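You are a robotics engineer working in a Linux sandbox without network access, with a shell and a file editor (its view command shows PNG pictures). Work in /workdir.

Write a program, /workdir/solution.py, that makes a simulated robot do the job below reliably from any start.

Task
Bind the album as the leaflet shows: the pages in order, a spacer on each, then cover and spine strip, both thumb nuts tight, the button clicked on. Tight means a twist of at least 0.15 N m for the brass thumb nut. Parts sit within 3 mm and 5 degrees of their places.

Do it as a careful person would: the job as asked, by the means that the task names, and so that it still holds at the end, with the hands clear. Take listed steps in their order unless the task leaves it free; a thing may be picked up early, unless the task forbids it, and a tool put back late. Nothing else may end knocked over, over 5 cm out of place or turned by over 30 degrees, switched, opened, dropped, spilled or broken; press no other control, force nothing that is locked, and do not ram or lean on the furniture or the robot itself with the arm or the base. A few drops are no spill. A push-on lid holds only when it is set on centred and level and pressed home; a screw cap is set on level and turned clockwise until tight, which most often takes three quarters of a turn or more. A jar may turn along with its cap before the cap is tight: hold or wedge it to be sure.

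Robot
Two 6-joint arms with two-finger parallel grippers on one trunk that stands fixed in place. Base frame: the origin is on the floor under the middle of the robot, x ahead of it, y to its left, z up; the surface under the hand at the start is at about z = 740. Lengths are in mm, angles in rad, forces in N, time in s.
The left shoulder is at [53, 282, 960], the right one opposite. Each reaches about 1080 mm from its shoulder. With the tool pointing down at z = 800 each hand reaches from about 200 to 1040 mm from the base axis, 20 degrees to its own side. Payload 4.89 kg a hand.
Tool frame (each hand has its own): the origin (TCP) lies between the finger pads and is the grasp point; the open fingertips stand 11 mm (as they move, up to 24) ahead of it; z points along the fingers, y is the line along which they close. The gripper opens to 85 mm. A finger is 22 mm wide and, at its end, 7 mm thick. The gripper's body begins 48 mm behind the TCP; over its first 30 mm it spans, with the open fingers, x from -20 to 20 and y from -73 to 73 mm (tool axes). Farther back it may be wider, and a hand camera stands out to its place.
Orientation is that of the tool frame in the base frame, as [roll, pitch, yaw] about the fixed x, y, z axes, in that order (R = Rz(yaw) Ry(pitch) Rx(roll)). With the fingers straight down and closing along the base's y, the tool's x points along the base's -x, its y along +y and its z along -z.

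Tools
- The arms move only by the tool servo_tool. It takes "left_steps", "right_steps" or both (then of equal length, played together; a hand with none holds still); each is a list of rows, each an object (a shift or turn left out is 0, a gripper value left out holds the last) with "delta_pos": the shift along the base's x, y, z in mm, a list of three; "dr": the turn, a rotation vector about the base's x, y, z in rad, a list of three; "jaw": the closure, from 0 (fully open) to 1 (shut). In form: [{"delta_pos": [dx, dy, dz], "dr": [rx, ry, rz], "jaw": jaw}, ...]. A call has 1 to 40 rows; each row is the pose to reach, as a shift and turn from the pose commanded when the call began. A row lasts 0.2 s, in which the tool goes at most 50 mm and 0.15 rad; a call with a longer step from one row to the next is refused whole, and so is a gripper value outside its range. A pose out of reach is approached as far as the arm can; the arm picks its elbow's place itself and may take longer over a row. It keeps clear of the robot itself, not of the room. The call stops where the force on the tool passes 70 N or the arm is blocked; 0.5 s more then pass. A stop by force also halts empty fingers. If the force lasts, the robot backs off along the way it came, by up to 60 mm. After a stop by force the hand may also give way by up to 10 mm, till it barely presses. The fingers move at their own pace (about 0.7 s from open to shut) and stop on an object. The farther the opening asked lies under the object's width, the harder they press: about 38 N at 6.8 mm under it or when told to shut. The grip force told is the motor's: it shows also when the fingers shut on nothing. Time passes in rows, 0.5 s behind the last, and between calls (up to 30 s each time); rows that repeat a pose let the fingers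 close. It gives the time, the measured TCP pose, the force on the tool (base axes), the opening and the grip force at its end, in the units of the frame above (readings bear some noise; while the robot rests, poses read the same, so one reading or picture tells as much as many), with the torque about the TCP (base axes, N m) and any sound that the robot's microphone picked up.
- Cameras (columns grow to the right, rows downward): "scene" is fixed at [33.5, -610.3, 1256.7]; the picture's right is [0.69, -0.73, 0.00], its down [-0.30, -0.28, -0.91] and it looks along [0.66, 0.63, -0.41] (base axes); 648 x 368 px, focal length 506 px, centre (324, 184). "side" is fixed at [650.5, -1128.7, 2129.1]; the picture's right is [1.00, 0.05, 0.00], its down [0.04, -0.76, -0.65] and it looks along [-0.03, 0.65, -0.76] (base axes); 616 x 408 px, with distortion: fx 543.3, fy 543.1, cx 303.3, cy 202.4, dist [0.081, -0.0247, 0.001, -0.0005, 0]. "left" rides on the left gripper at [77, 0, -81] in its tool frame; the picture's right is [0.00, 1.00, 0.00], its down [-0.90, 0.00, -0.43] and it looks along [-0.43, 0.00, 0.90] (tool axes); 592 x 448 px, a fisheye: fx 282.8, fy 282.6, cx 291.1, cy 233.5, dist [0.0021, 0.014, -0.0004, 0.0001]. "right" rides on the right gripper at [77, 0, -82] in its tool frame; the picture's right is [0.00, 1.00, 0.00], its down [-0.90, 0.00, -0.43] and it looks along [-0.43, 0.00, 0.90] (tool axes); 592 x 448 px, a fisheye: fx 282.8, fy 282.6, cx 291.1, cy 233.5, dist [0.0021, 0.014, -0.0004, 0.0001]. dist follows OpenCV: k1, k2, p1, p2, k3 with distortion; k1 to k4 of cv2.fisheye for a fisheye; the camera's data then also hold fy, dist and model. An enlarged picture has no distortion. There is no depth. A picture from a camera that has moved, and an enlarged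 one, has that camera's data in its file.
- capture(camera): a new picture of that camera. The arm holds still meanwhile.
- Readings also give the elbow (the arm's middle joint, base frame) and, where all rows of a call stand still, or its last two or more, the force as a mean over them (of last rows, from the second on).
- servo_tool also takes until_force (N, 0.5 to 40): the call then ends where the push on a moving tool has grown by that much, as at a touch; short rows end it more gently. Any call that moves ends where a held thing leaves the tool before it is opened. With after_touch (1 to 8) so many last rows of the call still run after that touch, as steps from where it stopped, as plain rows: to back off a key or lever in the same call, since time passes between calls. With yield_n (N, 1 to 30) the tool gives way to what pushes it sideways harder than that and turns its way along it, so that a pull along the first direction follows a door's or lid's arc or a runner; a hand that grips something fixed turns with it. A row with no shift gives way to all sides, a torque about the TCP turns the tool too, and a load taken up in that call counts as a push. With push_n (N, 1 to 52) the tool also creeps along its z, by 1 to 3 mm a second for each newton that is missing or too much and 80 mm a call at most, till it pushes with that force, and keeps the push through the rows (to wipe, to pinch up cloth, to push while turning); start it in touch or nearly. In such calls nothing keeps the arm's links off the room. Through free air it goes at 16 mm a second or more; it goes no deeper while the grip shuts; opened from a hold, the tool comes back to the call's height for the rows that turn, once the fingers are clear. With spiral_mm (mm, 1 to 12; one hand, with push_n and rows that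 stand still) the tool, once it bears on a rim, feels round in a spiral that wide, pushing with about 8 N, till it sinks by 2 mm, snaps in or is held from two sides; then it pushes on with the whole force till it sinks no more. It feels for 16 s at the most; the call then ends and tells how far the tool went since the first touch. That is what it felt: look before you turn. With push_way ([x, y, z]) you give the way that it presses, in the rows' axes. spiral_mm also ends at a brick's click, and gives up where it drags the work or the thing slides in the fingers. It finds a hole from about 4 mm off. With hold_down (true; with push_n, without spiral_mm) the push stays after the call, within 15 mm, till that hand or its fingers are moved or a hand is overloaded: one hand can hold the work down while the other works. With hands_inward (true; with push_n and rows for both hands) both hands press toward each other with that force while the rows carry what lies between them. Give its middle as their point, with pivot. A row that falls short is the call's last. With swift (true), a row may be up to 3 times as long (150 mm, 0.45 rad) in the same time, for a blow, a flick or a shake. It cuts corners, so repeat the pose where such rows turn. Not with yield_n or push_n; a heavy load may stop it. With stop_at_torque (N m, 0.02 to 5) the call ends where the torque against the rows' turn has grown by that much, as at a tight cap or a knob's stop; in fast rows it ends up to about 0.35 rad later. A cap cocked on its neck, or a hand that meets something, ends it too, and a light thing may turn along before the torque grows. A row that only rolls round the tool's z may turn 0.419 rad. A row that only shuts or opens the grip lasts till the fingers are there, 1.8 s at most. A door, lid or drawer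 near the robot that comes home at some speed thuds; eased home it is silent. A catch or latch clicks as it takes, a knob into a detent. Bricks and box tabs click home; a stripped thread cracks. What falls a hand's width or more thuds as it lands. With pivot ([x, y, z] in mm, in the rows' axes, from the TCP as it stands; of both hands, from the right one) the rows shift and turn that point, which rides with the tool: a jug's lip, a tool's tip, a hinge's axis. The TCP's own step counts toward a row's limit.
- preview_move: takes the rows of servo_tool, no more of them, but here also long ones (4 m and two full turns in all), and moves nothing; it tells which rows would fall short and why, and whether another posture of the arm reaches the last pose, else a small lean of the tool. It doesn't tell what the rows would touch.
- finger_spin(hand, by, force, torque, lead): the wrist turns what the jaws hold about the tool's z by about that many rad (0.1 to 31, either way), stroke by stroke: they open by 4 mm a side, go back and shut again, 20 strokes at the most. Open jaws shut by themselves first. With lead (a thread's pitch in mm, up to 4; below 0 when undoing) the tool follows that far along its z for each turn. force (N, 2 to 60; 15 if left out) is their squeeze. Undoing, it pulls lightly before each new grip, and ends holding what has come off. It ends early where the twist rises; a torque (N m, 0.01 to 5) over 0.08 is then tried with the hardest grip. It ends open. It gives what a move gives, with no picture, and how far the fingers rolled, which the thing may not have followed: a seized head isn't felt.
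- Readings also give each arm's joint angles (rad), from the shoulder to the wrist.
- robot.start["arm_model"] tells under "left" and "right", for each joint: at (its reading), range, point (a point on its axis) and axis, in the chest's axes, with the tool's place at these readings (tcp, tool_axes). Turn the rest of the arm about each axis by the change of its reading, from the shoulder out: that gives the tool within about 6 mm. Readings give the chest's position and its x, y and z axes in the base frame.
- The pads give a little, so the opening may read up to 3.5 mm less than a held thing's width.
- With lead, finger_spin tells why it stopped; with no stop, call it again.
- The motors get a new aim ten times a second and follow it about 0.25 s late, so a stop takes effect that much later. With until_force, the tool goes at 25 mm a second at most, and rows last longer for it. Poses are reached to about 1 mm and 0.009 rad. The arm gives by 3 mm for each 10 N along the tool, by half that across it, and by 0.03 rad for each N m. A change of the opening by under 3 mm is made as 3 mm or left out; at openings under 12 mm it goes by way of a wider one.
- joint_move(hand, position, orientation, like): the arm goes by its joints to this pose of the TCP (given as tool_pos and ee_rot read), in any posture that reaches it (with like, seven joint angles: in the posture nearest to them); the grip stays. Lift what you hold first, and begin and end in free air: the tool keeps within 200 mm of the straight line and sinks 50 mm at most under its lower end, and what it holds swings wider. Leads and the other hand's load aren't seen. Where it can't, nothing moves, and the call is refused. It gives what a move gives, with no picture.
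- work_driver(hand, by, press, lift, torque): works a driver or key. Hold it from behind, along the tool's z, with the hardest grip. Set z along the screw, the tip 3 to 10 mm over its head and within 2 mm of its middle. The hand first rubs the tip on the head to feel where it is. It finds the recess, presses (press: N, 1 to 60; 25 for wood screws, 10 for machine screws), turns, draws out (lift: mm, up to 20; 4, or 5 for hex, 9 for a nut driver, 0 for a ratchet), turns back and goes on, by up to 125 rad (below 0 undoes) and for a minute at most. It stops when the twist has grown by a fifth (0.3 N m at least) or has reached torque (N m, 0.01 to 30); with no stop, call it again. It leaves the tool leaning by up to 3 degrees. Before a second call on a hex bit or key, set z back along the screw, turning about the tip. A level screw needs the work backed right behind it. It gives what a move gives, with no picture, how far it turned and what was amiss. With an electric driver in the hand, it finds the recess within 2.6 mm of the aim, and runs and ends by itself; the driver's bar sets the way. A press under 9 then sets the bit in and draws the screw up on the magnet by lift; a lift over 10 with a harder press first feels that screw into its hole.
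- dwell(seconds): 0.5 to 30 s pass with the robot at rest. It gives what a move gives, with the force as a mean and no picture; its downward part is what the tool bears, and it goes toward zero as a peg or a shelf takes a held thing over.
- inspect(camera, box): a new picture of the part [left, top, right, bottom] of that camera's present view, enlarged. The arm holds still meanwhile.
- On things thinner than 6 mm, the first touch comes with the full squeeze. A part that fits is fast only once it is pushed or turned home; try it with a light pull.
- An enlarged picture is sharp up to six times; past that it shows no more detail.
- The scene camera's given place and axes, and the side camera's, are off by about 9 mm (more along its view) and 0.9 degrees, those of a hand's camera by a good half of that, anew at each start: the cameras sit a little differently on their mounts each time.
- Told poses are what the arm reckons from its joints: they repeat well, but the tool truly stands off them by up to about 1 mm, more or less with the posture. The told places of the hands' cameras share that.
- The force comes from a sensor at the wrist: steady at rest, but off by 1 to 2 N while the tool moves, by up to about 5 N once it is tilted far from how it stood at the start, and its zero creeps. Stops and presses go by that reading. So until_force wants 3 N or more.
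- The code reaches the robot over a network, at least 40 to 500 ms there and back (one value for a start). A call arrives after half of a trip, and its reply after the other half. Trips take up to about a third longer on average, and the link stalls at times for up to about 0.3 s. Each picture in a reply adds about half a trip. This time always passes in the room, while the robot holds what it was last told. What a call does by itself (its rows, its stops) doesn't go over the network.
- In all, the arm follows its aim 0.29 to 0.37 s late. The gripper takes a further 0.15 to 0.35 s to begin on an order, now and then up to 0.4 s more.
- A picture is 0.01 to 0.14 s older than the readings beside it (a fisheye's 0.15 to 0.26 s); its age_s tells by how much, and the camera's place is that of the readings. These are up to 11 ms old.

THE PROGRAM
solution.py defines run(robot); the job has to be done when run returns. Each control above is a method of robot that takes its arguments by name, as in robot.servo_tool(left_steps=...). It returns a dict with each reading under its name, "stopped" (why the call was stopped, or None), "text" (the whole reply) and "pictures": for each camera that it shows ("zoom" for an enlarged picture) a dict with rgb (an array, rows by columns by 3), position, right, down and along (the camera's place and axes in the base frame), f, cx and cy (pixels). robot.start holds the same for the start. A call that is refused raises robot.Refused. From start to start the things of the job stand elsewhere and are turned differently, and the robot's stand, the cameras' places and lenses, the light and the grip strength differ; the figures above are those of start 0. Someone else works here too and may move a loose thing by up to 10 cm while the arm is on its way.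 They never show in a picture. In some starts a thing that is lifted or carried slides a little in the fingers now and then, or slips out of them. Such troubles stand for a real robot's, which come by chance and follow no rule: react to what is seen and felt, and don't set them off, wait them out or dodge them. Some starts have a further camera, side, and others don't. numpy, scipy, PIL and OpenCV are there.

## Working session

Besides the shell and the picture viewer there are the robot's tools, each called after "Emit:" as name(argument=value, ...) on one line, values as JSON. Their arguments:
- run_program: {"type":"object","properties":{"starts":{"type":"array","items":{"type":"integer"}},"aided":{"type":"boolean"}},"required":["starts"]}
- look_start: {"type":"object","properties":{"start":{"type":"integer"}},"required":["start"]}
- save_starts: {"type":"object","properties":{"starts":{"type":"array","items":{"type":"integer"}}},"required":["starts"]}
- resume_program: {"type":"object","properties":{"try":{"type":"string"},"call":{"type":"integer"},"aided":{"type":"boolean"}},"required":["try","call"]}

Start 0 reads:
clock: 0.0
left_tool_pos: [635.6, 257.1, 1068.8]
left_ee_rot: [3.141, 0.0, -3.141]
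left_wrist_force: [0.0, 0.0, 0.0]
left_wrist_torque: [0.0, 0.0, 0.0]
left_width: 85.1
left_grip_force: 0.0
left_joint angles: [0.051, 0.229, 0.0, 1.504, 1.733, 1.571, 0.051]
left_elbow: [156.0, 408.1, 1373.8]
right_tool_pos: [619.0, -317.6, 1013.7]
right_ee_rot: [3.141, 0.0, -3.14]
right_wrist_force: [0.0, 0.0, 0.0]
right_wrist_torque: [0.0, 0.0, 0.0]
right_width: 85.1
right_grip_force: 0.0
right_joint angles: [-0.058, 0.188, 0.0, 1.698, 1.887, 1.571, -0.059]
right_elbow: [139.9, -418.0, 1378.1]
chest position: [-0.1, -0.1, 959.9]
chest axes: [[1.0, 0.0004, 0.0], [-0.0004, 1.0, 0.0], [0.0, 0.0, 1.0]]
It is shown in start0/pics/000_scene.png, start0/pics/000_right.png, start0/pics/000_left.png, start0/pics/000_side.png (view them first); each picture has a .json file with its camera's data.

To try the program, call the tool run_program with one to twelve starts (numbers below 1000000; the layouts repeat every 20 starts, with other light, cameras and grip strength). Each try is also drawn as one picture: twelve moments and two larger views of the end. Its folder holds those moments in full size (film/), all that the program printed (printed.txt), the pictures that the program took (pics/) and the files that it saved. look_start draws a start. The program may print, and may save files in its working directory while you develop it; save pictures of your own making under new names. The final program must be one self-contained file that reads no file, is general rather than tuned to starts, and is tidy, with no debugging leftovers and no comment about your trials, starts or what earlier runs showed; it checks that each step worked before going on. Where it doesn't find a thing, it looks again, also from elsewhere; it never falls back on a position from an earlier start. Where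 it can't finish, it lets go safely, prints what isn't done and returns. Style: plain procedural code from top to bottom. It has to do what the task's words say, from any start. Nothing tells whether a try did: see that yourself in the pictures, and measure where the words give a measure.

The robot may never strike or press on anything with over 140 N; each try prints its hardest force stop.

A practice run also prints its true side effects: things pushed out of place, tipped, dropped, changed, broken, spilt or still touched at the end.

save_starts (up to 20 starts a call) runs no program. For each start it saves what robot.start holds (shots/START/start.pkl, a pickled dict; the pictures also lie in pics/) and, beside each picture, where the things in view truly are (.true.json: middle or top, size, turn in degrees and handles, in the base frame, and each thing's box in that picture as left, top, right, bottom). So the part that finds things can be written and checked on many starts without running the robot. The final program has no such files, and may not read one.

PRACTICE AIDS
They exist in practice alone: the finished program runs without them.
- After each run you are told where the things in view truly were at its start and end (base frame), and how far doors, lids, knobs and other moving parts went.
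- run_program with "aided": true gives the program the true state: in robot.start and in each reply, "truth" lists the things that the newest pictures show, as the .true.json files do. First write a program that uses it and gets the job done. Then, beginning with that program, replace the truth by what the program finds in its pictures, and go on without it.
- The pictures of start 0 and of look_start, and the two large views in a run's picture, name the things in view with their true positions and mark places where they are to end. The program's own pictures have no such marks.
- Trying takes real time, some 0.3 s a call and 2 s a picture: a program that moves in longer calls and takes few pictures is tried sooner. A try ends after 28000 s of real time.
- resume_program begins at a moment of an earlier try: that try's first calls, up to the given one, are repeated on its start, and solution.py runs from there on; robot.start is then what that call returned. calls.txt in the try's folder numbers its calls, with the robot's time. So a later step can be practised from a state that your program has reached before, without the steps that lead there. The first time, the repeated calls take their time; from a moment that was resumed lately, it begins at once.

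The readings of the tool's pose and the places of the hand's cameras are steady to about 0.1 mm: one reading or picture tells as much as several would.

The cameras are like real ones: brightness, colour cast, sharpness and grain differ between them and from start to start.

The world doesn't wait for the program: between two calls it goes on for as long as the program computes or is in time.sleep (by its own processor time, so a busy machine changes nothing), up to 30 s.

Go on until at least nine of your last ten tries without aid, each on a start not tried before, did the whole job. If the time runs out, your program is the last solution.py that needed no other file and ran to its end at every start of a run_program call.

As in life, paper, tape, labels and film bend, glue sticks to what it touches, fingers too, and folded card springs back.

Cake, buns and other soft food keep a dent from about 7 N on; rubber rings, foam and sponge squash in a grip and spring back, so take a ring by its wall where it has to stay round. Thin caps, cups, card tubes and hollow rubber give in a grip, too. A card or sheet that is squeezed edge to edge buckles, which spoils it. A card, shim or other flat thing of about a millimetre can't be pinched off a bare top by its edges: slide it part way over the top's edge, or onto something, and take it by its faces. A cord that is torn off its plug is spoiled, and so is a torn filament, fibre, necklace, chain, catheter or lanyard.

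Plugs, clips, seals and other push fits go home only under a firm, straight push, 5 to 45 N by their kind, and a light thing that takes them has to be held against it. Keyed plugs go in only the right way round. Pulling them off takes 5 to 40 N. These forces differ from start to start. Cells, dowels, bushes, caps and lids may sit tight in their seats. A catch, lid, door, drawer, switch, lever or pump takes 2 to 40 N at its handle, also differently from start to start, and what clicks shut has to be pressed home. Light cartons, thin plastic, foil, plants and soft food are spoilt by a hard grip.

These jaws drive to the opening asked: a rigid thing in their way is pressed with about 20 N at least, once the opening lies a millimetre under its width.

```bash
cd /workdir && ls -laR . | head -50 && for f in start0/pics/*.json; do echo $f; cat $f; echo; done; nproc; free -g; python3 -c "import cv2, scipy, numpy; print(cv2.__version__, scipy.__version__, numpy.__version__)"
```

```text
.:
total 16
drwxr-xr-x  4 agent agent 4096 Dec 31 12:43 .
drwxr-xr-x 22 root  root  4096 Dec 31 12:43 ..
drwxr-xr-x  2 agent agent 4096 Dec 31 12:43 pics
drwxr-xr-x  3 agent agent 4096 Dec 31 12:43 start0

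./pics:
total 8
drwxr-xr-x 2 agent agent 4096 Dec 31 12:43 .
drwxr-xr-x 4 agent agent 4096 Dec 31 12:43 ..

./start0:
total 12
drwxr-xr-x 3 agent agent 4096 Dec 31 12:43 .
drwxr-xr-x 4 agent agent 4096 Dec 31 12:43 ..
drwxr-xr-x 2 agent agent 4096 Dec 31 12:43 pics

./start0/pics:
total 1456
drwxr-xr-x 2 agent agent   4096 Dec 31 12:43 .
drwxr-xr-x 3 agent agent   4096 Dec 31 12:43 ..
-rw-r--r-- 1 agent agent    269 Jan  1  1970 000_left.json
-rw-r--r-- 1 agent agent 411972 Jan  1  1970 000_left.png
-rw-r--r-- 1 agent agent    271 Jan  1  1970 000_right.json
-rw-r--r-- 1 agent agent 340680 Jan  1  1970 000_right.png
-rw-r--r-- 1 agent agent    194 Jan  1  1970 000_scene.json
-rw-r--r-- 1 agent agent 346674 Jan  1  1970 000_scene.png
-rw-r--r-- 1 agent agent    271 Jan  1  1970 000_side.json
-rw-r--r-- 1 agent agent 356467 Jan  1  1970 000_side.png
start0/pics/000_left.json
{"position": [559.3, 256.9, 1150.9], "right": [-0.0004, 1.0, -0.0013], "down": [0.9026, 0.0011, 0.4307], "along": [0.4307, -0.001, -0.9026], "f": 282.8, "cx": 291.1, "cy": 233.5, "fy": 282.6, "dist": [0.0021, 0.014, -0.0004, 0.0001], "model": "fisheye", "age_s": 0.202}
start0/pics/000_right.json
{"position": [541.8, -317.3, 1095.1], "right": [-0.0015, 1.0, -0.0012], "down": [0.9025, 0.0018, 0.4307], "along": [0.4307, -0.0005, -0.9025], "f": 282.8, "cx": 291.1, "cy": 233.5, "fy": 282.6, "dist": [0.0021, 0.014, -0.0004, 0.0001], "model": "fisheye", "age_s": 0.212}
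start0/pics/000_scene.json
{"position": [33.5, -610.3, 1256.7], "right": [0.6855, -0.728, 0.0], "down": [-0.298, -0.2806, -0.9124], "along": [0.6642, 0.6255, -0.4093], "f": 505.5, "cx": 324.0, "cy": 184.0, "age_s": 0.026}
start0/pics/000_side.json
{"position": [650.5, -1128.7, 2129.1], "right": [0.9989, 0.0468, 0.0], "down": [0.0356, -0.76, -0.649], "along": [-0.0303, 0.6483, -0.7608], "f": 543.3, "cx": 303.3, "cy": 202.4, "fy": 543.1, "dist": [0.081, -0.0247, 0.001, -0.0005, 0], "model": "radial", "age_s": 0.049}
2
               total        used        free      shared  buff/cache   available
Mem:               3           0           3           0           0           3
Swap:              0           0           0
4.12.0 1.16.1 2.3.5
```

View /workdir/start0/pics/000_scene.png

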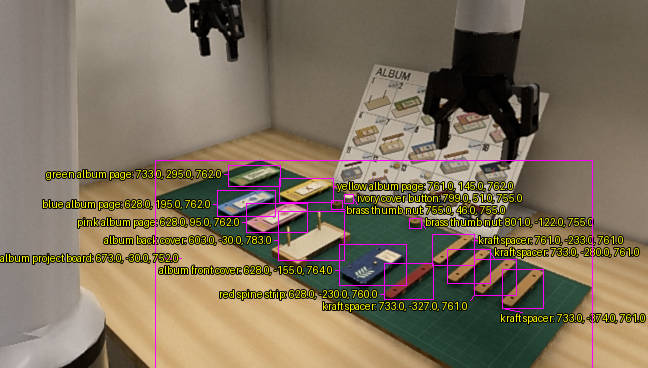

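View /workdir/start0/pics/000_right.png

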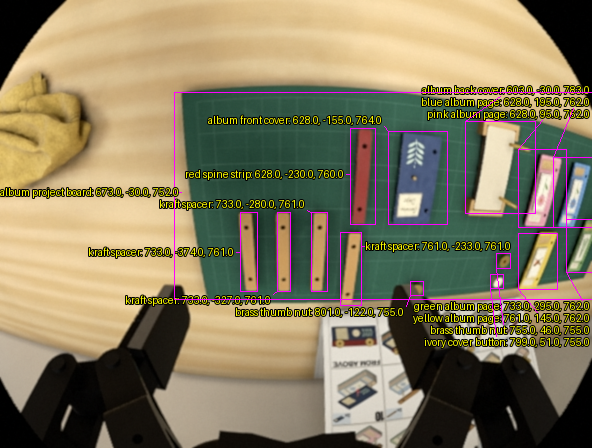

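View /workdir/start0/pics/000_left.png

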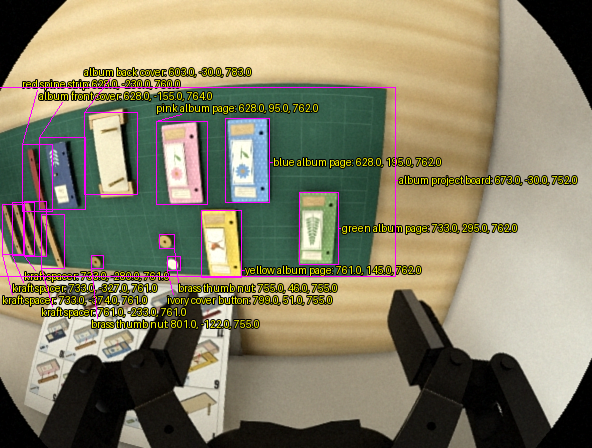

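View /workdir/start0/pics/000_side.png

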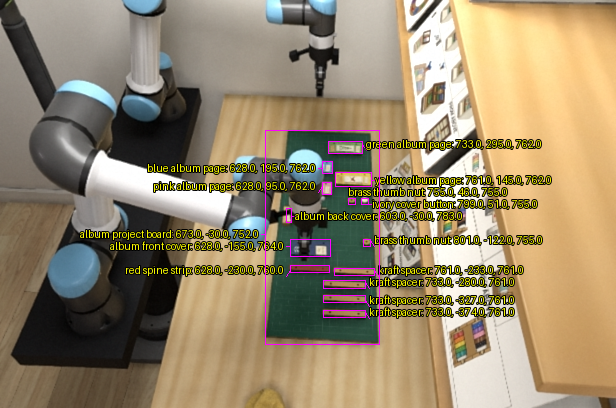

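Emit:
save_starts(starts=[0,1,2,3,4,5,6,7,8,9,10,11,12,13,14,15,16,17,18,19])

```text
shots/0: start.pkl, pics/000_scene.true.json, pics/000_right.true.json, pics/000_left.true.json, pics/000_side.true.json
shots/1: start.pkl, pics/000_scene.true.json, pics/000_right.true.json, pics/000_left.true.json, pics/000_side.true.json
shots/2: start.pkl, pics/000_scene.true.json, pics/000_right.true.json, pics/000_left.true.json, pics/000_side.true.json
shots/3: start.pkl, pics/000_scene.true.json, pics/000_right.true.json, pics/000_left.true.json, pics/000_side.true.json
shots/4: start.pkl, pics/000_scene.true.json, pics/000_right.true.json, pics/000_left.true.json, pics/000_side.true.json
shots/5: start.pkl, pics/000_scene.true.json, pics/000_right.true.json, pics/000_left.true.json, pics/000_side.true.json
shots/6: start.pkl, pics/000_scene.true.json, pics/000_right.true.json, pics/000_left.true.json, pics/000_side.true.json
shots/7: start.pkl, pics/000_scene.true.json, pics/000_right.true.json, pics/000_left.true.json, pics/000_side.true.json
shots/8: start.pkl, pics/000_scene.true.json, pics/000_right.true.json, pics/000_left.true.json, pics/000_side.true.json
shots/9: start.pkl, pics/000_scene.true.json, pics/000_right.true.json, pics/000_left.true.json, pics/000_side.true.json
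shots/10: start.pkl, pics/000_scene.true.json, pics/000_right.true.json, pics/000_left.true.json, pics/000_side.true.json
shots/11: start.pkl, pics/000_scene.true.json, pics/000_right.true.json, pics/000_left.true.json, pics/000_side.true.json
shots/12: start.pkl, pics/000_scene.true.json, pics/000_right.true.json, pics/000_left.true.json, pics/000_side.true.json
shots/13: start.pkl, pics/000_scene.true.json, pics/000_right.true.json, pics/000_left.true.json, pics/000_side.true.json
shots/14: start.pkl, pics/000_scene.true.json, pics/000_right.true.json, pics/000_left.true.json, pics/000_side.true.json
shots/15: start.pkl, pics/000_scene.true.json, pics/000_right.true.json, pics/000_left.true.json, pics/000_side.true.json
shots/16: start.pkl, pics/000_scene.true.json, pics/000_right.true.json, pics/000_left.true.json, pics/000_side.true.json
shots/17: start.pkl, pics/000_scene.true.json, pics/000_right.true.json, pics/000_left.true.json, pics/000_side.true.json
shots/18: start.pkl, pics/000_scene.true.json, pics/000_right.true.json, pics/000_left.true.json, pics/000_side.true.json
shots/19: start.pkl, pics/000_scene.true.json, pics/000_right.true.json, pics/000_left.true.json, pics/000_side.true.json
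```

```bash
cd /workdir && ls shots/0 shots/0/pics && cat shots/0/pics/000_scene.true.json && python3 -c "
import pickle
d=pickle.load(open('shots/0/start.pkl','rb'))
for k,v in d.items():
    if k=='pictures':
        for c,p in v.items(): print(c,{a:(b.shape if a=='rgb' else b) for a,b in p.items()})
    else: print(k,v)
"
```

```text
shots/0:
pics
start.pkl

shots/0/pics:
000_left.json
000_left.png
000_left.true.json
000_right.json
000_right.png
000_right.true.json
000_scene.json
000_scene.png
000_scene.true.json
000_side.json
000_side.png
000_side.true.json
{"time_s": 0.0, "things": [{"name": "green album page", "centre": [733.0, 295.0, 762.0], "size": [54.0, 120.0, 7.0], "yaw": -90.0, "tilt": 0, "foot_top_z": [759.0, 765.0], "box": [228, 165, 280, 186]}, {"name": "kraft spacer", "centre": [733.0, -280.0, 761.0], "size": [16.0, 120.0, 4.0], "yaw": -90.0, "tilt": 0, "foot_top_z": [759.0, 763.0], "box": [447, 249, 490, 283]}, {"name": "pink album page", "centre": [628.0, 95.0, 762.0], "size": [54.0, 120.0, 7.0], "yaw": -90.0, "tilt": 0, "foot_top_z": [759.0, 765.0], "box": [246, 203, 307, 232]}, {"name": "kraft spacer", "centre": [733.0, -327.0, 761.0], "size": [16.0, 120.0, 4.0], "yaw": -90.0, "tilt": 0, "foot_top_z": [759.0, 763.0], "box": [474, 259, 516, 295]}, {"name": "yellow album page", "centre": [761.0, 145.0, 762.0], "size": [54.0, 120.0, 7.0], "yaw": -90.0, "tilt": 0, "foot_top_z": [759.0, 765.0], "box": [279, 178, 333, 202]}, {"name": "kraft spacer", "centre": [733.0, -374.0, 761.0], "size": [16.0, 120.0, 4.0], "yaw": -90.0, "tilt": 0, "foot_top_z": [759.0, 763.0], "box": [502, 269, 543, 308]}, {"name": "blue album page", "centre": [628.0, 195.0, 762.0], "size": [54.0, 120.0, 7.0], "yaw": -90.0, "tilt": 0, "foot_top_z": [759.0, 765.0], "box": [217, 190, 275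, 216]}, {"name": "kraft spacer", "centre": [761.0, -233.0, 761.0], "size": [16.0, 120.0, 4.0], "yaw": -90.0, "tilt": 0, "foot_top_z": [759.0, 763.0], "box": [432, 234, 474, 265]}, {"name": "album front cover", "centre": [628.0, -155.0, 764.0], "size": [54.0, 120.0, 10.0], "yaw": -90.0, "tilt": 0, "foot_top_z": [759.0, 769.0], "box": [339, 244, 406, 285]}, {"name": "red spine strip", "centre": [628.0, -230.0, 760.0], "size": [16.0, 120.0, 3.0], "yaw": -90.0, "tilt": 0, "foot_top_z": [759.0, 762.0], "box": [384, 263, 433, 299]}, {"name": "brass thumb nut", "centre": [801.0, -122.0, 755.0], "size": [23.0, 23.0, 13.0], "yaw": 110.0, "tilt": 0, "foot_top_z": [749.0, 762.0], "box": [409, 218, 421, 228]}, {"name": "brass thumb nut", "centre": [755.0, 46.0, 755.0], "size": [23.0, 23.0, 13.0], "yaw": -136.0, "tilt": 0, "foot_top_z": [749.0, 762.0], "box": [331, 200, 342, 209]}, {"name": "ivory cover button", "centre": [799.0, 51.0, 755.0], "size": [21.0, 21.0, 13.0], "yaw": 36.0, "tilt": 0, "foot_top_z": [749.0, 762.0], "box": [344, 194, 353, 203]}, {"name": "album back cover", "centre": [603.0, -30.0, 783.0], "size": [54.0, 120.0, 43.0], "yaw": -90.0, "tilt": 0, "foot_top_z": [761.0, 804.0], "box": [278, 211, 344, 260]}, {"name": "album project board", "centre": [673.0, -30.0, 752.0], "size": [840.0, 310.0, 24.0], "yaw": -90.0, "tilt": 0, "foot_top_z": [740.0, 764.0], "box": [155, 160, 592, 368]}]}stopped None
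text clock: 0.0
left_tool_pos: [635.6, 257.1, 1068.8]
left_ee_rot: [3.141, 0.0, -3.141]
left_wrist_force: [0.0, 0.0, 0.0]
left_wrist_torque: [0.0, 0.0, 0.0]
left_width: 85.1
left_grip_force: 0.0
left_joint angles: [0.051, 0.229, 0.0, 1.504, 1.733, 1.571, 0.051]
left_elbow: [156.0, 408.1, 1373.8]
right_tool_pos: [619.0, -317.6, 1013.7]
right_ee_rot: [3.141, 0.0, -3.14]
right_wrist_force: [0.0, 0.0, 0.0]
right_wrist_torque: [0.0, 0.0, 0.0]
right_width: 85.1
right_grip_force: 0.0
right_joint angles: [-0.058, 0.188, 0.0, 1.698, 1.887, 1.571, -0.059]
right_elbow: [139.9, -418.0, 1378.1]
chest position: [-0.1, -0.1, 959.9]
chest axes: [[1.0, 0.0004, 0.0], [-0.0004, 1.0, 0.0], [0.0, 0.0, 1.0]]
clock 0.0
left_tool_pos [635.6, 257.1, 1068.8]
left_ee_rot [3.141, 0.0, -3.141]
left_wrist_force [0.0, 0.0, 0.0]
left_wrist_torque [0.0, 0.0, 0.0]
left_width 85.1
left_grip_force 0.0
left_joint angles [0.051, 0.229, 0.0, 1.504, 1.733, 1.571, 0.051]
left_elbow [156.0, 408.1, 1373.8]
right_tool_pos [619.0, -317.6, 1013.7]
right_ee_rot [3.141, 0.0, -3.14]
right_wrist_force [0.0, 0.0, 0.0]
right_wrist_torque [0.0, 0.0, 0.0]
right_width 85.1
right_grip_force 0.0
right_joint angles [-0.058, 0.188, 0.0, 1.698, 1.887, 1.571, -0.059]
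right_elbow [139.9, -418.0, 1378.1]
chest position [-0.1, -0.1, 959.9]
chest axes [[1.0, 0.0004, 0.0], [-0.0004, 1.0, 0.0], [0.0, 0.0, 1.0]]
scene {'position': array([  33.5, -610.3, 1256.7]), 'right': array([ 0.6855, -0.728 ,  0.    ]), 'down': array([-0.298 , -0.2806, -0.9124]), 'along': array([ 0.6642,  0.6255, -0.4093]), 'f': 505.5, 'cx': 324.0, 'cy': 184.0, 'age_s': 0.026, 'rgb': (368, 648, 3)}
right {'position': array([ 541.8, -317.3, 1095.1]), 'right': array([-0.0015,  1.    , -0.0012]), 'down': array([0.9025, 0.0018, 0.4307]), 'along': array([ 4.307e-01, -5.000e-04, -9.025e-01]), 'f': 282.8, 'cx': 291.1, 'cy': 233.5, 'fy': 282.6, 'dist': array([ 0.0021,  0.014 , -0.0004,  0.0001]), 'model': 'fisheye', 'age_s': 0.212, 'rgb': (448, 592, 3)}
left {'position': array([ 559.3,  256.9, 1150.9]), 'right': array([-4.0e-04,  1.0e+00, -1.3e-03]), 'down': array([0.9026, 0.0011, 0.4307]), 'along': array([ 0.4307, -0.001 , -0.9026]), 'f': 282.8, 'cx': 291.1, 'cy': 233.5, 'fy': 282.6, 'dist': array([ 0.0021,  0.014 , -0.0004,  0.0001]), 'model': 'fisheye', 'age_s': 0.202, 'rgb': (448, 592, 3)}
side {'position': array([  650.5, -1128.7,  2129.1]), 'right': array([0.9989, 0.0468, 0.    ]), 'down': array([ 0.0356, -0.76  , -0.649 ]), 'along': array([-0.0303,  0.6483, -0.7608]), 'f': 543.3, 'cx': 303.3, 'cy': 202.4, 'fy': 543.1, 'dist': array([ 0.081 , -0.0247,  0.001 , -0.0005,  0.    ]), 'model': 'radial', 'age_s': 0.049, 'rgb': (408, 616, 3)}
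arm_model {'left': {'at': [0.05061, 0.22829, 0.0, 1.5043, 1.73276, 1.57097, 0.05061], 'range': [[-2.96706, 2.96706], [-1.65806, 1.95477], [0.0, 0.0], [0.03491, 2.86234], [-1.15192, 4.76475], [-2.96706, 2.96706], [-3.05433, 3.05433]], 'point': [[60.0, 420.0, 0.0], [53.0, 282.2, 0.0], [53.0, 282.2, 0.0], [155.7, 408.1, 414.0], [542.1, 388.6, 350.9], [535.7, 261.8, 350.9], [635.6, 256.7, 250.9]], 'axis': [[0.0, 0.0, -1.0], [0.0505, 0.9987, 0.0], [0.0, 0.0, 0.0], [0.0505, 0.9987, 0.0], [-0.0505, -0.9987, 0.0], [0.9987, -0.0505, 0.0003], [-0.0003, -0.0001, 1.0]], 'slides': [False, False, False, False, False, False, False], 'tcp': [635.6, 256.7, 108.8], 'tool_axes': [[-1.0, -0.0001, -0.0003], [-0.0001, 1.0, 0.0001], [0.0003, 0.0001, -1.0]]}, 'right': {'at': [-0.0576, 0.18762, 0.0, 1.6989, 1.88722, 1.57062, -0.05882], 'range': [[-2.96706, 2.96706], [-1.65806, 1.95477], [0.0, 0.0], [0.03491, 2.86234], [-1.15192, 4.76475], [-2.96706, 2.96706], [-3.05433, 3.05433]], 'point': [[60.0, -420.0, 0.0], [67.9, -282.2, 0.0], [67.9, -282.2, 0.0], [139.6, -417.6, 417.5], [511.6, -439.0, 295.8], [518.9, -312.2, 295.8], [618.8, -318.0, 195.9]], 'axis': [[0.0, 0.0, 1.0], [0.0576, 0.9983, 0.0], [0.0, 0.0, 0.0], [0.0576, 0.9983, 0.0], [-0.0576, -0.9983, 0.0], [-0.9983, 0.0576, -0.0006], [0.0006, 0.0001, -1.0]], 'slides': [False, False, False, False, False, False, False], 'tcp': [618.9, -318.0, 53.8], 'tool_axes': [[-1.0, -0.0012, -0.0006], [-0.0012, 1.0, 0.0001], [0.0006, 0.0001, -1.0]]}}
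```

```bash
cd /workdir && cat > /tmp/a.py <<'E'
import pickle, json, glob
for s in range(20):
    d=pickle.load(open(f'shots/{s}/start.pkl','rb'))
    th={}
    for f in glob.glob(f'shots/{s}/pics/*.true.json'):
        for t in json.load(open(f))['things']:
            th[(t['name'],tuple(t['centre']))]=t
    print('==',s,list(d['pictures']),d['left_tool_pos'],d['left_ee_rot'],d['right_tool_pos'],d['right_ee_rot'],d['chest position'], [ (c,p['rgb'].shape,p['f'],p.get('model')) for c,p in d['pictures'].items()])
    for k in sorted(th):
        t=th[k]
        print('   ',t['name'],t['centre'],t['size'],t['yaw'],t['foot_top_z'],{a:b for a,b in t.items() if a not in('name','centre','size','yaw','foot_top_z','box','tilt')} or '')
E
python3 /tmp/a.py > /tmp/a.txt; head -90 /tmp/a.txt; grep == /tmp/a.txt
```

```text
== 0 ['scene', 'right', 'left', 'side'] [635.6, 257.1, 1068.8] [3.141, 0.0, -3.141] [619.0, -317.6, 1013.7] [3.141, 0.0, -3.14] [-0.1, -0.1, 959.9] [('scene', (368, 648, 3), 505.5, None), ('right', (448, 592, 3), 282.8, 'fisheye'), ('left', (448, 592, 3), 282.8, 'fisheye'), ('side', (408, 616, 3), 543.3, 'radial')]
    album back cover [603.0, -30.0, 783.0] [54.0, 120.0, 43.0] -90.0 [761.0, 804.0] 
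    album front cover [628.0, -155.0, 764.0] [54.0, 120.0, 10.0] -90.0 [759.0, 769.0] 
    album project board [673.0, -30.0, 752.0] [840.0, 310.0, 24.0] -90.0 [740.0, 764.0] 
    blue album page [628.0, 195.0, 762.0] [54.0, 120.0, 7.0] -90.0 [759.0, 765.0] 
    brass thumb nut [755.0, 46.0, 755.0] [23.0, 23.0, 13.0] -136.0 [749.0, 762.0] 
    brass thumb nut [801.0, -122.0, 755.0] [23.0, 23.0, 13.0] 110.0 [749.0, 762.0] 
    green album page [733.0, 295.0, 762.0] [54.0, 120.0, 7.0] -90.0 [759.0, 765.0] 
    ivory cover button [799.0, 51.0, 755.0] [21.0, 21.0, 13.0] 36.0 [749.0, 762.0] 
    kraft spacer [733.0, -374.0, 761.0] [16.0, 120.0, 4.0] -90.0 [759.0, 763.0] 
    kraft spacer [733.0, -327.0, 761.0] [16.0, 120.0, 4.0] -90.0 [759.0, 763.0] 
    kraft spacer [733.0, -280.0, 761.0] [16.0, 120.0, 4.0] -90.0 [759.0, 763.0] 
    kraft spacer [761.0, -233.0, 761.0] [16.0, 120.0, 4.0] -90.0 [759.0, 763.0] 
    pink album page [628.0, 95.0, 762.0] [54.0, 120.0, 7.0] -90.0 [759.0, 765.0] 
    red spine strip [628.0, -230.0, 760.0] [16.0, 120.0, 3.0] -90.0 [759.0, 762.0] 
    yellow album page [761.0, 145.0, 762.0] [54.0, 120.0, 7.0] -90.0 [759.0, 765.0] 
== 1 ['scene', 'right', 'left', 'side'] [558.9, 262.9, 1080.5] [3.142, 0.0, 3.141] [619.0, -268.0, 1004.7] [3.142, 0.0, 3.141] [0.2, -0.1, 960.0] [('scene', (368, 648, 3), 505.5, None), ('right', (448, 592, 3), 282.8, 'fisheye'), ('left', (448, 592, 3), 282.8, 'fisheye'), ('side', (408, 616, 3), 543.3, 'radial')]
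    album back cover [553.0, -30.0, 783.0] [54.0, 120.0, 43.0] -90.0 [761.0, 804.0] 
    album front cover [578.0, -155.0, 764.0] [54.0, 120.0, 10.0] -90.0 [759.0, 769.0] 
    album leaflet [899.0, 15.0, 873.0] [420.0, 193.0, 265.0] -91.0 [740.0, 1005.0] 
    album project board [623.0, -30.0, 752.0] [840.0, 310.0, 24.0] -90.0 [740.0, 764.0] 
    blue album page [578.0, 195.0, 762.0] [54.0, 120.0, 7.0] -90.0 [759.0, 765.0] 
    brass thumb nut [718.0, 86.0, 755.0] [23.0, 23.0, 13.0] -10.0 [749.0, 762.0] 
    brass thumb nut [745.0, 45.0, 755.0] [23.0, 23.0, 13.0] -15.0 [749.0, 762.0] 
    green album page [683.0, 295.0, 762.0] [54.0, 120.0, 7.0] -90.0 [759.0, 765.0] 
    ivory cover button [610.0, 41.0, 755.0] [21.0, 21.0, 13.0] -19.0 [749.0, 762.0] 
    kraft spacer [683.0, -374.0, 761.0] [16.0, 120.0, 4.0] -90.0 [759.0, 763.0] 
    kraft spacer [683.0, -327.0, 761.0] [16.0, 120.0, 4.0] -90.0 [759.0, 763.0] 
    kraft spacer [683.0, -280.0, 761.0] [16.0, 120.0, 4.0] -90.0 [759.0, 763.0] 
    kraft spacer [711.0, -233.0, 761.0] [16.0, 120.0, 4.0] -90.0 [759.0, 763.0] 
    pink album page [578.0, 95.0, 762.0] [54.0, 120.0, 7.0] -90.0 [759.0, 765.0] 
    red spine strip [578.0, -230.0, 760.0] [16.0, 120.0, 3.0] -90.0 [759.0, 762.0] 
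    yellow album page [711.0, 145.0, 762.0] [54.0, 120.0, 7.0] -90.0 [759.0, 765.0] 
== 2 ['scene', 'right', 'left', 'side'] [592.2, 184.4, 1020.8] [3.141, 0.0, -3.142] [703.2, -320.4, 1036.3] [-3.142, 0.002, -3.142] [0.0, -0.1, 960.1] [('scene', (368, 648, 3), 505.5, None), ('right', (448, 592, 3), 282.8, 'fisheye'), ('left', (448, 592, 3), 282.8, 'fisheye'), ('side', (408, 616, 3), 543.3, 'radial')]
    album back cover [553.0, -30.0, 783.0] [54.0, 120.0, 43.0] -90.0 [761.0, 804.0] 
    album front cover [578.0, -155.0, 764.0] [54.0, 120.0, 10.0] -90.0 [759.0, 769.0] 
    album leaflet [893.0, -30.0, 873.0] [420.0, 193.0, 265.0] -90.0 [740.0, 1005.0] 
    album project board [623.0, -30.0, 752.0] [840.0, 310.0, 24.0] -90.0 [740.0, 764.0] 
    blue album page [578.0, 195.0, 762.0] [54.0, 120.0, 7.0] -90.0 [759.0, 765.0] 
    brass thumb nut [655.0, -32.0, 755.0] [23.0, 23.0, 13.0] -43.0 [749.0, 762.0] 
    brass thumb nut [722.0, 89.0, 755.0] [23.0, 23.0, 13.0] -161.0 [749.0, 762.0] 
    green album page [683.0, 295.0, 762.0] [54.0, 120.0, 7.0] -90.0 [759.0, 765.0] 
    ivory cover button [767.0, 33.0, 755.0] [21.0, 21.0, 13.0] 89.0 [749.0, 762.0] 
    kraft spacer [683.0, -374.0, 761.0] [16.0, 120.0, 4.0] -90.0 [759.0, 763.0] 
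    kraft spacer [683.0, -327.0, 761.0] [16.0, 120.0, 4.0] -90.0 [759.0, 763.0] 
    kraft spacer [683.0, -280.0, 761.0] [16.0, 120.0, 4.0] -90.0 [759.0, 763.0] 
    kraft spacer [711.0, -233.0, 761.0] [16.0, 120.0, 4.0] -90.0 [759.0, 763.0] 
    pink album page [578.0, 95.0, 762.0] [54.0, 120.0, 7.0] -90.0 [759.0, 765.0] 
    red spine strip [578.0, -230.0, 760.0] [16.0, 120.0, 3.0] -90.0 [759.0, 762.0] 
    yellow album page [711.0, 145.0, 762.0] [54.0, 120.0, 7.0] -90.0 [759.0, 765.0] 
== 3 ['scene', 'right', 'left', 'side'] [532.8, 175.4, 1069.1] [3.141, 0.002, -3.142] [523.8, -198.8, 1018.5] [-3.141, 0.0, -3.14] [-0.1, 0.2, 959.9] [('scene', (368, 648, 3), 505.5, None), ('right', (448, 592, 3), 282.8, 'fisheye'), ('left', (448, 592, 3), 282.8, 'fisheye'), ('side', (408, 616, 3), 387.3, 'radial')]
    album back cover [603.0, -30.0, 783.0] [54.0, 120.0, 43.0] -90.0 [761.0, 804.0] 
    album front cover [628.0, -155.0, 764.0] [54.0, 120.0, 10.0] -90.0 [759.0, 769.0] 
    album project board [673.0, -30.0, 752.0] [840.0, 310.0, 24.0] -90.0 [740.0, 764.0] 
    blue album page [628.0, 195.0, 762.0] [54.0, 120.0, 7.0] -90.0 [759.0, 765.0] 
    brass thumb nut [738.0, -43.0, 755.0] [23.0, 23.0, 13.0] -77.0 [749.0, 762.0] 
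    brass thumb nut [811.0, -65.0, 755.0] [23.0, 23.0, 13.0] -9.0 [749.0, 762.0] 
    green album page [733.0, 295.0, 762.0] [54.0, 120.0, 7.0] -90.0 [759.0, 765.0] 
    ivory cover button [714.0, 24.0, 755.0] [21.0, 21.0, 13.0] -115.0 [749.0, 762.0] 
    kraft spacer [733.0, -374.0, 761.0] [16.0, 120.0, 4.0] -90.0 [759.0, 763.0] 
    kraft spacer [733.0, -327.0, 761.0] [16.0, 120.0, 4.0] -90.0 [759.0, 763.0] 
    kraft spacer [733.0, -280.0, 761.0] [16.0, 120.0, 4.0] -90.0 [759.0, 763.0] 
    kraft spacer [761.0, -233.0, 761.0] [16.0, 120.0, 4.0] -90.0 [759.0, 763.0] 
    pink album page [628.0, 95.0, 762.0] [54.0, 120.0, 7.0] -90.0 [759.0, 765.0] 
    red spine strip [628.0, -230.0, 760.0] [16.0, 120.0, 3.0] -90.0 [759.0, 762.0] 
    yellow album page [761.0, 145.0, 762.0] [54.0, 120.0, 7.0] -90.0 [759.0, 765.0] 
== 4 ['scene', 'right', 'left', 'side'] [610.8, 298.9, 1078.4] [-3.14, 0.002, -3.14] [514.7, -222.3, 1064.7] [-3.141, 0.0, 3.141] [-0.0, 0.0, 960.0] [('scene', (368, 648, 3), 488.7, None), ('right', (448, 592, 3), 282.8, 'fisheye'), ('left', (448, 592, 3), 282.8, 'fisheye'), ('side', (408, 616, 3), 543.3, 'radial')]
    album back cover [653.0, -30.0, 783.0] [54.0, 120.0, 43.0] -90.0 [761.0, 804.0] 
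    album front cover [678.0, -155.0, 764.0] [54.0, 120.0, 10.0] -90.0 [759.0, 769.0] 
    album project board [723.0, -30.0, 752.0] [840.0, 310.0, 24.0] -90.0 [740.0, 764.0] 
    blue album page [678.0, 195.0, 762.0] [54.0, 120.0, 7.0] -90.0 [759.0, 765.0] 
    brass thumb nut [780.0, -153.0, 755.0] [23.0, 23.0, 13.0] -92.0 [749.0, 762.0] 
    brass thumb nut [855.0, -50.0, 755.0] [23.0, 23.0, 13.0] -24.0 [749.0, 762.0] 
    green album page [783.0, 295.0, 762.0] [54.0, 120.0, 7.0] -90.0 [759.0, 765.0] 
    ivory cover button [764.0, 88.0, 755.0] [21.0, 21.0, 13.0] -6.0 [749.0, 762.0] 
    kraft spacer [783.0, -374.0, 761.0] [16.0, 120.0, 4.0] -90.0 [759.0, 763.0] 
    kraft spacer [783.0, -327.0, 761.0] [16.0, 120.0, 4.0] -90.0 [759.0, 763.0] 
    kraft spacer [783.0, -280.0, 761.0] [16.0, 120.0, 4.0] -90.0 [759.0, 763.0] 
    kraft spacer [811.0, -233.0, 761.0] [16.0, 120.0, 4.0] -90.0 [759.0, 763.0] 
    pink album page [678.0, 95.0, 762.0] [54.0, 120.0, 7.0] -90.0 [759.0, 765.0] 
    red spine strip [678.0, -230.0, 760.0] [16.0, 120.0, 3.0] -90.0 [759.0, 762.0] 
    yellow album page [811.0, 145.0, 762.0] [54.0, 120.0, 7.0] -90.0 [759.0, 765.0] 
== 5 ['scene', 'right', 'left', 'side'] [514.6, 223.1, 1065.8] [3.142, 0.002, -3.141] [511.3, -231.3, 1034.0] [-3.14, 0.002, -3.14] [-0.0, -0.1, 960.0] [('scene', (368, 648, 3), 505.5, None), ('right', (448, 592, 3), 282.8, 'fisheye'), ('left', (448, 592, 3), 282.8, 'fisheye'), ('side', (408, 616, 3), 380.4, 'radial')]
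    album back cover [553.0, -30.0, 783.0] [54.0, 120.0, 43.0] -90.0 [761.0, 804.0] 
    album front cover [578.0, -155.0, 764.0] [54.0, 120.0, 10.0] -90.0 [759.0, 769.0] 
    album project board [623.0, -30.0, 752.0] [840.0, 310.0, 24.0] -90.0 [740.0, 764.0] 
    blue album page [578.0, 195.0, 762.0] [54.0, 120.0, 7.0] -90.0 [759.0, 765.0] 
    brass thumb nut [596.0, 25.0, 755.0] [23.0, 23.0, 13.0] 179.0 [749.0, 762.0] 
    brass thumb nut [672.0, -117.0, 755.0] [23.0, 23.0, 13.0] 89.0 [749.0, 762.0] 
    green album page [683.0, 295.0, 762.0] [54.0, 120.0, 7.0] -90.0 [759.0, 765.0] 
== 0 ['scene', 'right', 'left', 'side'] [635.6, 257.1, 1068.8] [3.141, 0.0, -3.141] [619.0, -317.6, 1013.7] [3.141, 0.0, -3.14] [-0.1, -0.1, 959.9] [('scene', (368, 648, 3), 505.5, None), ('right', (448, 592, 3), 282.8, 'fisheye'), ('left', (448, 592, 3), 282.8, 'fisheye'), ('side', (408, 616, 3), 543.3, 'radial')]
== 1 ['scene', 'right', 'left', 'side'] [558.9, 262.9, 1080.5] [3.142, 0.0, 3.141] [619.0, -268.0, 1004.7] [3.142, 0.0, 3.141] [0.2, -0.1, 960.0] [('scene', (368, 648, 3), 505.5, None), ('right', (448, 592, 3), 282.8, 'fisheye'), ('left', (448, 592, 3), 282.8, 'fisheye'), ('side', (408, 616, 3), 543.3, 'radial')]
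== 2 ['scene', 'right', 'left', 'side'] [592.2, 184.4, 1020.8] [3.141, 0.0, -3.142] [703.2, -320.4, 1036.3] [-3.142, 0.002, -3.142] [0.0, -0.1, 960.1] [('scene', (368, 648, 3), 505.5, None), ('right', (448, 592, 3), 282.8, 'fisheye'), ('left', (448, 592, 3), 282.8, 'fisheye'), ('side', (408, 616, 3), 543.3, 'radial')]
== 3 ['scene', 'right', 'left', 'side'] [532.8, 175.4, 1069.1] [3.141, 0.002, -3.142] [523.8, -198.8, 1018.5] [-3.141, 0.0, -3.14] [-0.1, 0.2, 959.9] [('scene', (368, 648, 3), 505.5, None), ('right', (448, 592, 3), 282.8, 'fisheye'), ('left', (448, 592, 3), 282.8, 'fisheye'), ('side', (408, 616, 3), 387.3, 'radial')]
== 4 ['scene', 'right', 'left', 'side'] [610.8, 298.9, 1078.4] [-3.14, 0.002, -3.14] [514.7, -222.3, 1064.7] [-3.141, 0.0, 3.141] [-0.0, 0.0, 960.0] [('scene', (368, 648, 3), 488.7, None), ('right', (448, 592, 3), 282.8, 'fisheye'), ('left', (448, 592, 3), 282.8, 'fisheye'), ('side', (408, 616, 3), 543.3, 'radial')]
== 5 ['scene', 'right', 'left', 'side'] [514.6, 223.1, 1065.8] [3.142, 0.002, -3.141] [511.3, -231.3, 1034.0] [-3.14, 0.002, -3.14] [-0.0, -0.1, 960.0] [('scene', (368, 648, 3), 505.5, None), ('right', (448, 592, 3), 282.8, 'fisheye'), ('left', (448, 592, 3), 282.8, 'fisheye'), ('side', (408, 616, 3), 380.4, 'radial')]
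== 6 ['scene', 'right', 'left', 'side'] [684.9, 333.3, 1031.8] [3.141, 0.0, -3.141] [638.0, -345.6, 1009.2] [-3.141, 0.0, -3.14] [-0.0, 0.2, 960.0] [('scene', (368, 648, 3), 505.5, None), ('right', (448, 592, 3), 282.8, 'fisheye'), ('left', (448, 592, 3), 282.8, 'fisheye'), ('side', (408, 616, 3), 476.2, 'radial')]
== 7 ['scene', 'right', 'left', 'side'] [610.1, 209.5, 997.4] [-3.141, 0.0, 3.141] [668.2, -346.6, 1101.2] [3.142, 0.0, 3.142] [0.0, 0.0, 959.9] [('scene', (368, 648, 3), 505.5, None), ('right', (448, 592, 3), 282.8, 'fisheye'), ('left', (448, 592, 3), 282.8, 'fisheye'), ('side', (408, 616, 3), 543.3, 'radial')]
== 8 ['scene', 'right', 'left', 'side'] [691.7, 332.2, 1032.2] [-3.142, 0.0, -3.142] [579.3, -229.2, 1083.5] [3.14, -0.002, 3.14] [0.1, -0.1, 960.2] [('scene', (368, 648, 3), 505.5, None), ('right', (448, 592, 3), 282.8, 'fisheye'), ('left', (448, 592, 3), 282.8, 'fisheye'), ('side', (408, 616, 3), 543.3, 'radial')]
== 9 ['scene', 'right', 'left', 'side'] [683.0, 200.9, 1018.9] [3.142, 0.0, -3.142] [626.7, -362.4, 1037.4] [-3.138, 0.002, 3.141] [0.0, 0.0, 960.1] [('scene', (368, 648, 3), 495.3, None), ('right', (448, 592, 3), 282.8, 'fisheye'), ('left', (448, 592, 3), 282.8, 'fisheye'), ('side', (408, 616, 3), 543.3, 'radial')]
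== 10 ['scene', 'right', 'left', 'side'] [643.1, 323.2, 1080.0] [3.141, 0.002, 3.141] [495.6, -261.7, 1071.7] [3.142, 0.0, 3.142] [-0.1, 0.0, 960.0] [('scene', (368, 648, 3), 505.5, None), ('right', (448, 592, 3), 282.8, 'fisheye'), ('left', (448, 592, 3), 282.8, 'fisheye'), ('side', (408, 616, 3), 388.5, 'radial')]
== 11 ['scene', 'right', 'left', 'side'] [565.2, 211.9, 1043.3] [3.141, 0.0, -3.14] [679.3, -328.1, 1000.3] [3.141, 0.0, 3.142] [0.2, 0.1, 960.0] [('scene', (368, 648, 3), 505.5, None), ('right', (448, 592, 3), 282.8, 'fisheye'), ('left', (448, 592, 3), 282.8, 'fisheye'), ('side', (408, 616, 3), 543.3, 'radial')]
== 12 ['scene', 'right', 'left', 'side'] [596.3, 165.4, 1062.0] [-3.142, 0.0, -3.141] [596.7, -364.6, 1097.2] [-3.138, 0.0, -3.14] [0.0, -0.1, 960.0] [('scene', (368, 648, 3), 505.5, None), ('right', (448, 592, 3), 282.8, 'fisheye'), ('left', (448, 592, 3), 282.8, 'fisheye'), ('side', (408, 616, 3), 543.3, 'radial')]
== 13 ['scene', 'right', 'left', 'side'] [521.5, 205.5, 1036.6] [3.142, 0.0, -3.141] [686.0, -282.0, 1062.5] [3.14, 0.0, -3.141] [0.0, 0.1, 960.0] [('scene', (368, 648, 3), 505.5, None), ('right', (448, 592, 3), 282.8, 'fisheye'), ('left', (448, 592, 3), 282.8, 'fisheye'), ('side', (408, 616, 3), 543.3, 'radial')]
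== 14 ['scene', 'right', 'left', 'side'] [717.9, 357.0, 1001.0] [-3.14, 0.0, -3.142] [584.7, -288.9, 1055.8] [3.141, 0.0, 3.141] [-0.2, 0.1, 960.0] [('scene', (368, 648, 3), 505.5, None), ('right', (448, 592, 3), 282.8, 'fisheye'), ('left', (448, 592, 3), 282.8, 'fisheye'), ('side', (408, 616, 3), 453.0, 'radial')]
== 15 ['scene', 'right', 'left', 'side'] [674.6, 309.0, 1034.0] [-3.142, 0.0, -3.142] [626.3, -177.3, 1033.6] [-3.14, 0.0, -3.142] [-0.1, 0.0, 960.2] [('scene', (368, 648, 3), 502.1, None), ('right', (448, 592, 3), 282.8, 'fisheye'), ('left', (448, 592, 3), 282.8, 'fisheye'), ('side', (408, 616, 3), 543.3, 'radial')]
== 16 ['scene', 'right', 'left', 'side'] [556.5, 229.3, 1087.3] [-3.14, 0.002, -3.138] [674.4, -169.4, 1004.9] [-3.142, 0.0, -3.14] [-0.2, -0.1, 960.0] [('scene', (368, 648, 3), 505.5, None), ('right', (448, 592, 3), 282.8, 'fisheye'), ('left', (448, 592, 3), 282.8, 'fisheye'), ('side', (408, 616, 3), 543.3, 'radial')]
== 17 ['scene', 'right', 'left', 'side'] [566.3, 182.0, 1003.9] [3.141, 0.0, -3.142] [523.7, -311.6, 1022.6] [3.14, -0.002, 3.14] [-0.2, -0.1, 960.0] [('scene', (368, 648, 3), 505.5, None), ('right', (448, 592, 3), 282.8, 'fisheye'), ('left', (448, 592, 3), 282.8, 'fisheye'), ('side', (408, 616, 3), 414.0, 'radial')]
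== 18 ['scene', 'right', 'left', 'side'] [596.3, 240.3, 1024.4] [-3.141, 0.0, -3.14] [629.8, -322.5, 1022.9] [-3.141, 0.0, -3.14] [0.0, -0.1, 959.9] [('scene', (368, 648, 3), 505.5, None), ('right', (448, 592, 3), 282.8, 'fisheye'), ('left', (448, 592, 3), 282.8, 'fisheye'), ('side', (408, 616, 3), 543.3, 'radial')]
== 19 ['scene', 'right', 'left', 'side'] [528.9, 185.5, 1104.8] [-3.141, 0.0, 3.141] [494.2, -263.9, 1099.1] [-3.141, 0.002, -3.141] [0.0, 0.3, 960.0] [('scene', (368, 648, 3), 505.5, None), ('right', (448, 592, 3), 282.8, 'fisheye'), ('left', (448, 592, 3), 282.8, 'fisheye'), ('side', (408, 616, 3), 396.7, 'radial')]
```

```bash
cd /workdir && cat > /tmp/a.py <<'E'
import pickle, json, glob
import numpy as np
for s in range(20):
    th={}
    for f in glob.glob(f'shots/{s}/pics/*.true.json'):
        for t in json.load(open(f))['things']:
            th[(t['name'],tuple(t['centre']))]=t
    b=[t for t in th.values() if t['name']=='album back cover'][0]
    c=np.array(b['centre'])
    out=f"{s} back {b['centre']} {b['yaw']} | "
    for k in sorted(th):
        t=th[k]
        if t is b: continue
        n=''.join(w[0] for w in t['name'].split())
        d=(np.array(t['centre'])-c).astype(int)
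        out+=f"{n}({d[0]},{d[1]}" + (f",{int(t['yaw'])}" if t['yaw']!=-90 and n not in('btn','icb') else '')+") "
    print(out)
E
python3 /tmp/a.py
python3 - <<'E'
from PIL import Image
import pickle
ims=[Image.fromarray(pickle.load(open(f'/workdir/shots/{s}/start.pkl','rb'))['pictures']['scene']['rgb']) for s in range(20)]
W,H=ims[0].size
for k in range(2):
    M=Image.new('RGB',(W*3,H*4))
    for i,im in enumerate(ims[k*12:k*12+12]): M.paste(im,((i%3)*W,(i//3)*H))
    M.save(f'/tmp/m{k}.png')
E
```

```text
0 back [603.0, -30.0, 783.0] -90.0 | afc(25,-125) apb(70,0) bap(25,225) btn(152,76) btn(198,-92) gap(130,325) icb(196,81) ks(130,-344) ks(130,-297) ks(130,-250) ks(158,-203) pap(25,125) rss(25,-200) yap(158,175) 
1 back [553.0, -30.0, 783.0] -90.0 | afc(25,-125) al(346,45,-91) apb(70,0) bap(25,225) btn(165,116) btn(192,75) gap(130,325) icb(57,71) ks(130,-344) ks(130,-297) ks(130,-250) ks(158,-203) pap(25,125) rss(25,-200) yap(158,175) 
2 back [553.0, -30.0, 783.0] -90.0 | afc(25,-125) al(340,0) apb(70,0) bap(25,225) btn(102,-2) btn(169,119) gap(130,325) icb(214,63) ks(130,-344) ks(130,-297) ks(130,-250) ks(158,-203) pap(25,125) rss(25,-200) yap(158,175) 
3 back [603.0, -30.0, 783.0] -90.0 | afc(25,-125) apb(70,0) bap(25,225) btn(135,-13) btn(208,-35) gap(130,325) icb(111,54) ks(130,-344) ks(130,-297) ks(130,-250) ks(158,-203) pap(25,125) rss(25,-200) yap(158,175) 
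4 back [653.0, -30.0, 783.0] -90.0 | afc(25,-125) apb(70,0) bap(25,225) btn(127,-123) btn(202,-20) gap(130,325) icb(111,118) ks(130,-344) ks(130,-297) ks(130,-250) ks(158,-203) pap(25,125) rss(25,-200) yap(158,175) 
5 back [553.0, -30.0, 783.0] -90.0 | afc(25,-125) apb(70,0) bap(25,225) btn(43,55) btn(119,-87) gap(130,325) icb(210,-52) ks(130,-344) ks(130,-297) ks(130,-250) ks(158,-203) pap(25,125) rss(25,-200) yap(158,175) 
6 back [553.0, -30.0, 783.0] -90.0 | afc(25,-125) al(340,0) apb(70,0) bap(25,225) btn(163,-156) btn(197,18) gap(130,325) icb(135,24) ks(130,-344) ks(130,-297) ks(130,-250) ks(158,-203) pap(25,125) rss(25,-200) yap(158,175) 
7 back [553.0, -30.0, 783.0] -90.0 | afc(25,-125) al(342,15) apb(70,0) bap(25,225) btn(133,0) btn(169,-67) gap(130,325) icb(176,62) ks(130,-344) ks(130,-297) ks(130,-250) ks(158,-203) pap(25,125) rss(25,-200) yap(158,175) 
8 back [553.0, -30.0, 783.0] -90.0 | afc(25,-125) al(340,0) apb(70,0) bap(25,225) btn(103,-43) btn(166,-163) gap(130,325) icb(161,-8) ks(130,-344) ks(130,-297) ks(130,-250) ks(158,-203) pap(25,125) rss(25,-200) yap(158,175) 
9 back [553.0, -30.0, 783.0] -90.0 | afc(25,-125) al(342,-70) apb(70,0) bap(25,225) btn(102,-21) btn(198,-84) gap(130,325) icb(118,-162) ks(130,-344) ks(130,-297) ks(130,-250) ks(158,-203) pap(25,125) rss(25,-200) yap(158,175) 
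10 back [653.0, -30.0, 783.0] -90.0 | afc(25,-125) bap(25,225) btn(47,-68) btn(203,-157) gap(130,325) icb(173,99) ks(130,-344) ks(130,-297) ks(130,-250) ks(158,-203) pap(25,125) rss(25,-200) yap(158,175) 
11 back [553.0, -30.0, 783.0] -90.0 | afc(25,-125) al(340,14) apb(70,0) bap(25,225) btn(46,-71) btn(130,62) gap(130,325) icb(101,-44) ks(130,-344) ks(130,-297) ks(130,-250) ks(158,-203) pap(25,125) rss(25,-200) yap(158,175) 
12 back [553.0, -30.0, 783.0] -90.0 | afc(25,-125) al(340,0) apb(70,0) bap(25,225) btn(129,-164) btn(176,21) gap(130,325) icb(170,-89) ks(130,-344) ks(130,-297) ks(130,-250) ks(158,-203) pap(25,125) rss(25,-200) yap(158,175) 
13 back [603.0, -30.0, 783.0] -90.0 | afc(25,-125) al(344,-16) apb(70,0) bap(25,225) btn(128,3) btn(206,-131) gap(130,325) icb(173,53) ks(130,-344) ks(130,-297) ks(130,-250) ks(158,-203) pap(25,125) rss(25,-200) yap(158,175) 
14 back [553.0, -30.0, 783.0] -90.0 | afc(25,-125) apb(70,0) bap(25,225) btn(178,82) btn(216,-106) gap(130,325) icb(196,123) ks(130,-344) ks(130,-297) ks(130,-250) ks(158,-203) pap(25,125) rss(25,-200) yap(158,175) 
15 back [603.0, 20.0, 783.0] -90.0 | afc(25,-125) al(339,15) apb(70,0) bap(25,225) btn(118,-134) btn(169,-20) gap(130,325) icb(82,-63) ks(130,-344) ks(130,-297) ks(130,-250) ks(158,-203) pap(25,125) rss(25,-200) yap(158,175) 
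16 back [653.0, 20.0, 783.0] -90.0 | afc(25,-125) al(340,0) apb(70,0) bap(25,225) btn(165,24) btn(215,-95) gap(130,325) icb(160,115) ks(130,-344) ks(130,-297) ks(130,-250) ks(158,-203) pap(25,125) rss(25,-200) yap(158,175) 
17 back [603.0, -30.0, 783.0] -90.0 | afc(25,-125) al(342,41,-89) apb(70,0) bap(25,225) btn(168,-11) btn(185,74) gap(130,325) icb(177,-61) ks(130,-344) ks(130,-297) ks(130,-250) ks(158,-203) pap(25,125) rss(25,-200) yap(158,175) 
18 back [553.0, -30.0, 783.0] -90.0 | afc(25,-125) al(343,8,-91) apb(70,0) bap(25,225) btn(121,-15) btn(209,-15) gap(130,325) icb(166,113) ks(130,-344) ks(130,-297) ks(130,-250) ks(158,-203) pap(25,125) rss(25,-200) yap(158,175) 
19 back [553.0, -30.0, 783.0] -90.0 | afc(25,-125) apb(70,0) bap(25,225) btn(129,49) btn(189,89) gap(130,325) icb(146,92) ks(130,-344) ks(130,-297) ks(130,-250) ks(158,-203) pap(25,125) rss(25,-200) yap(158,175) 
```

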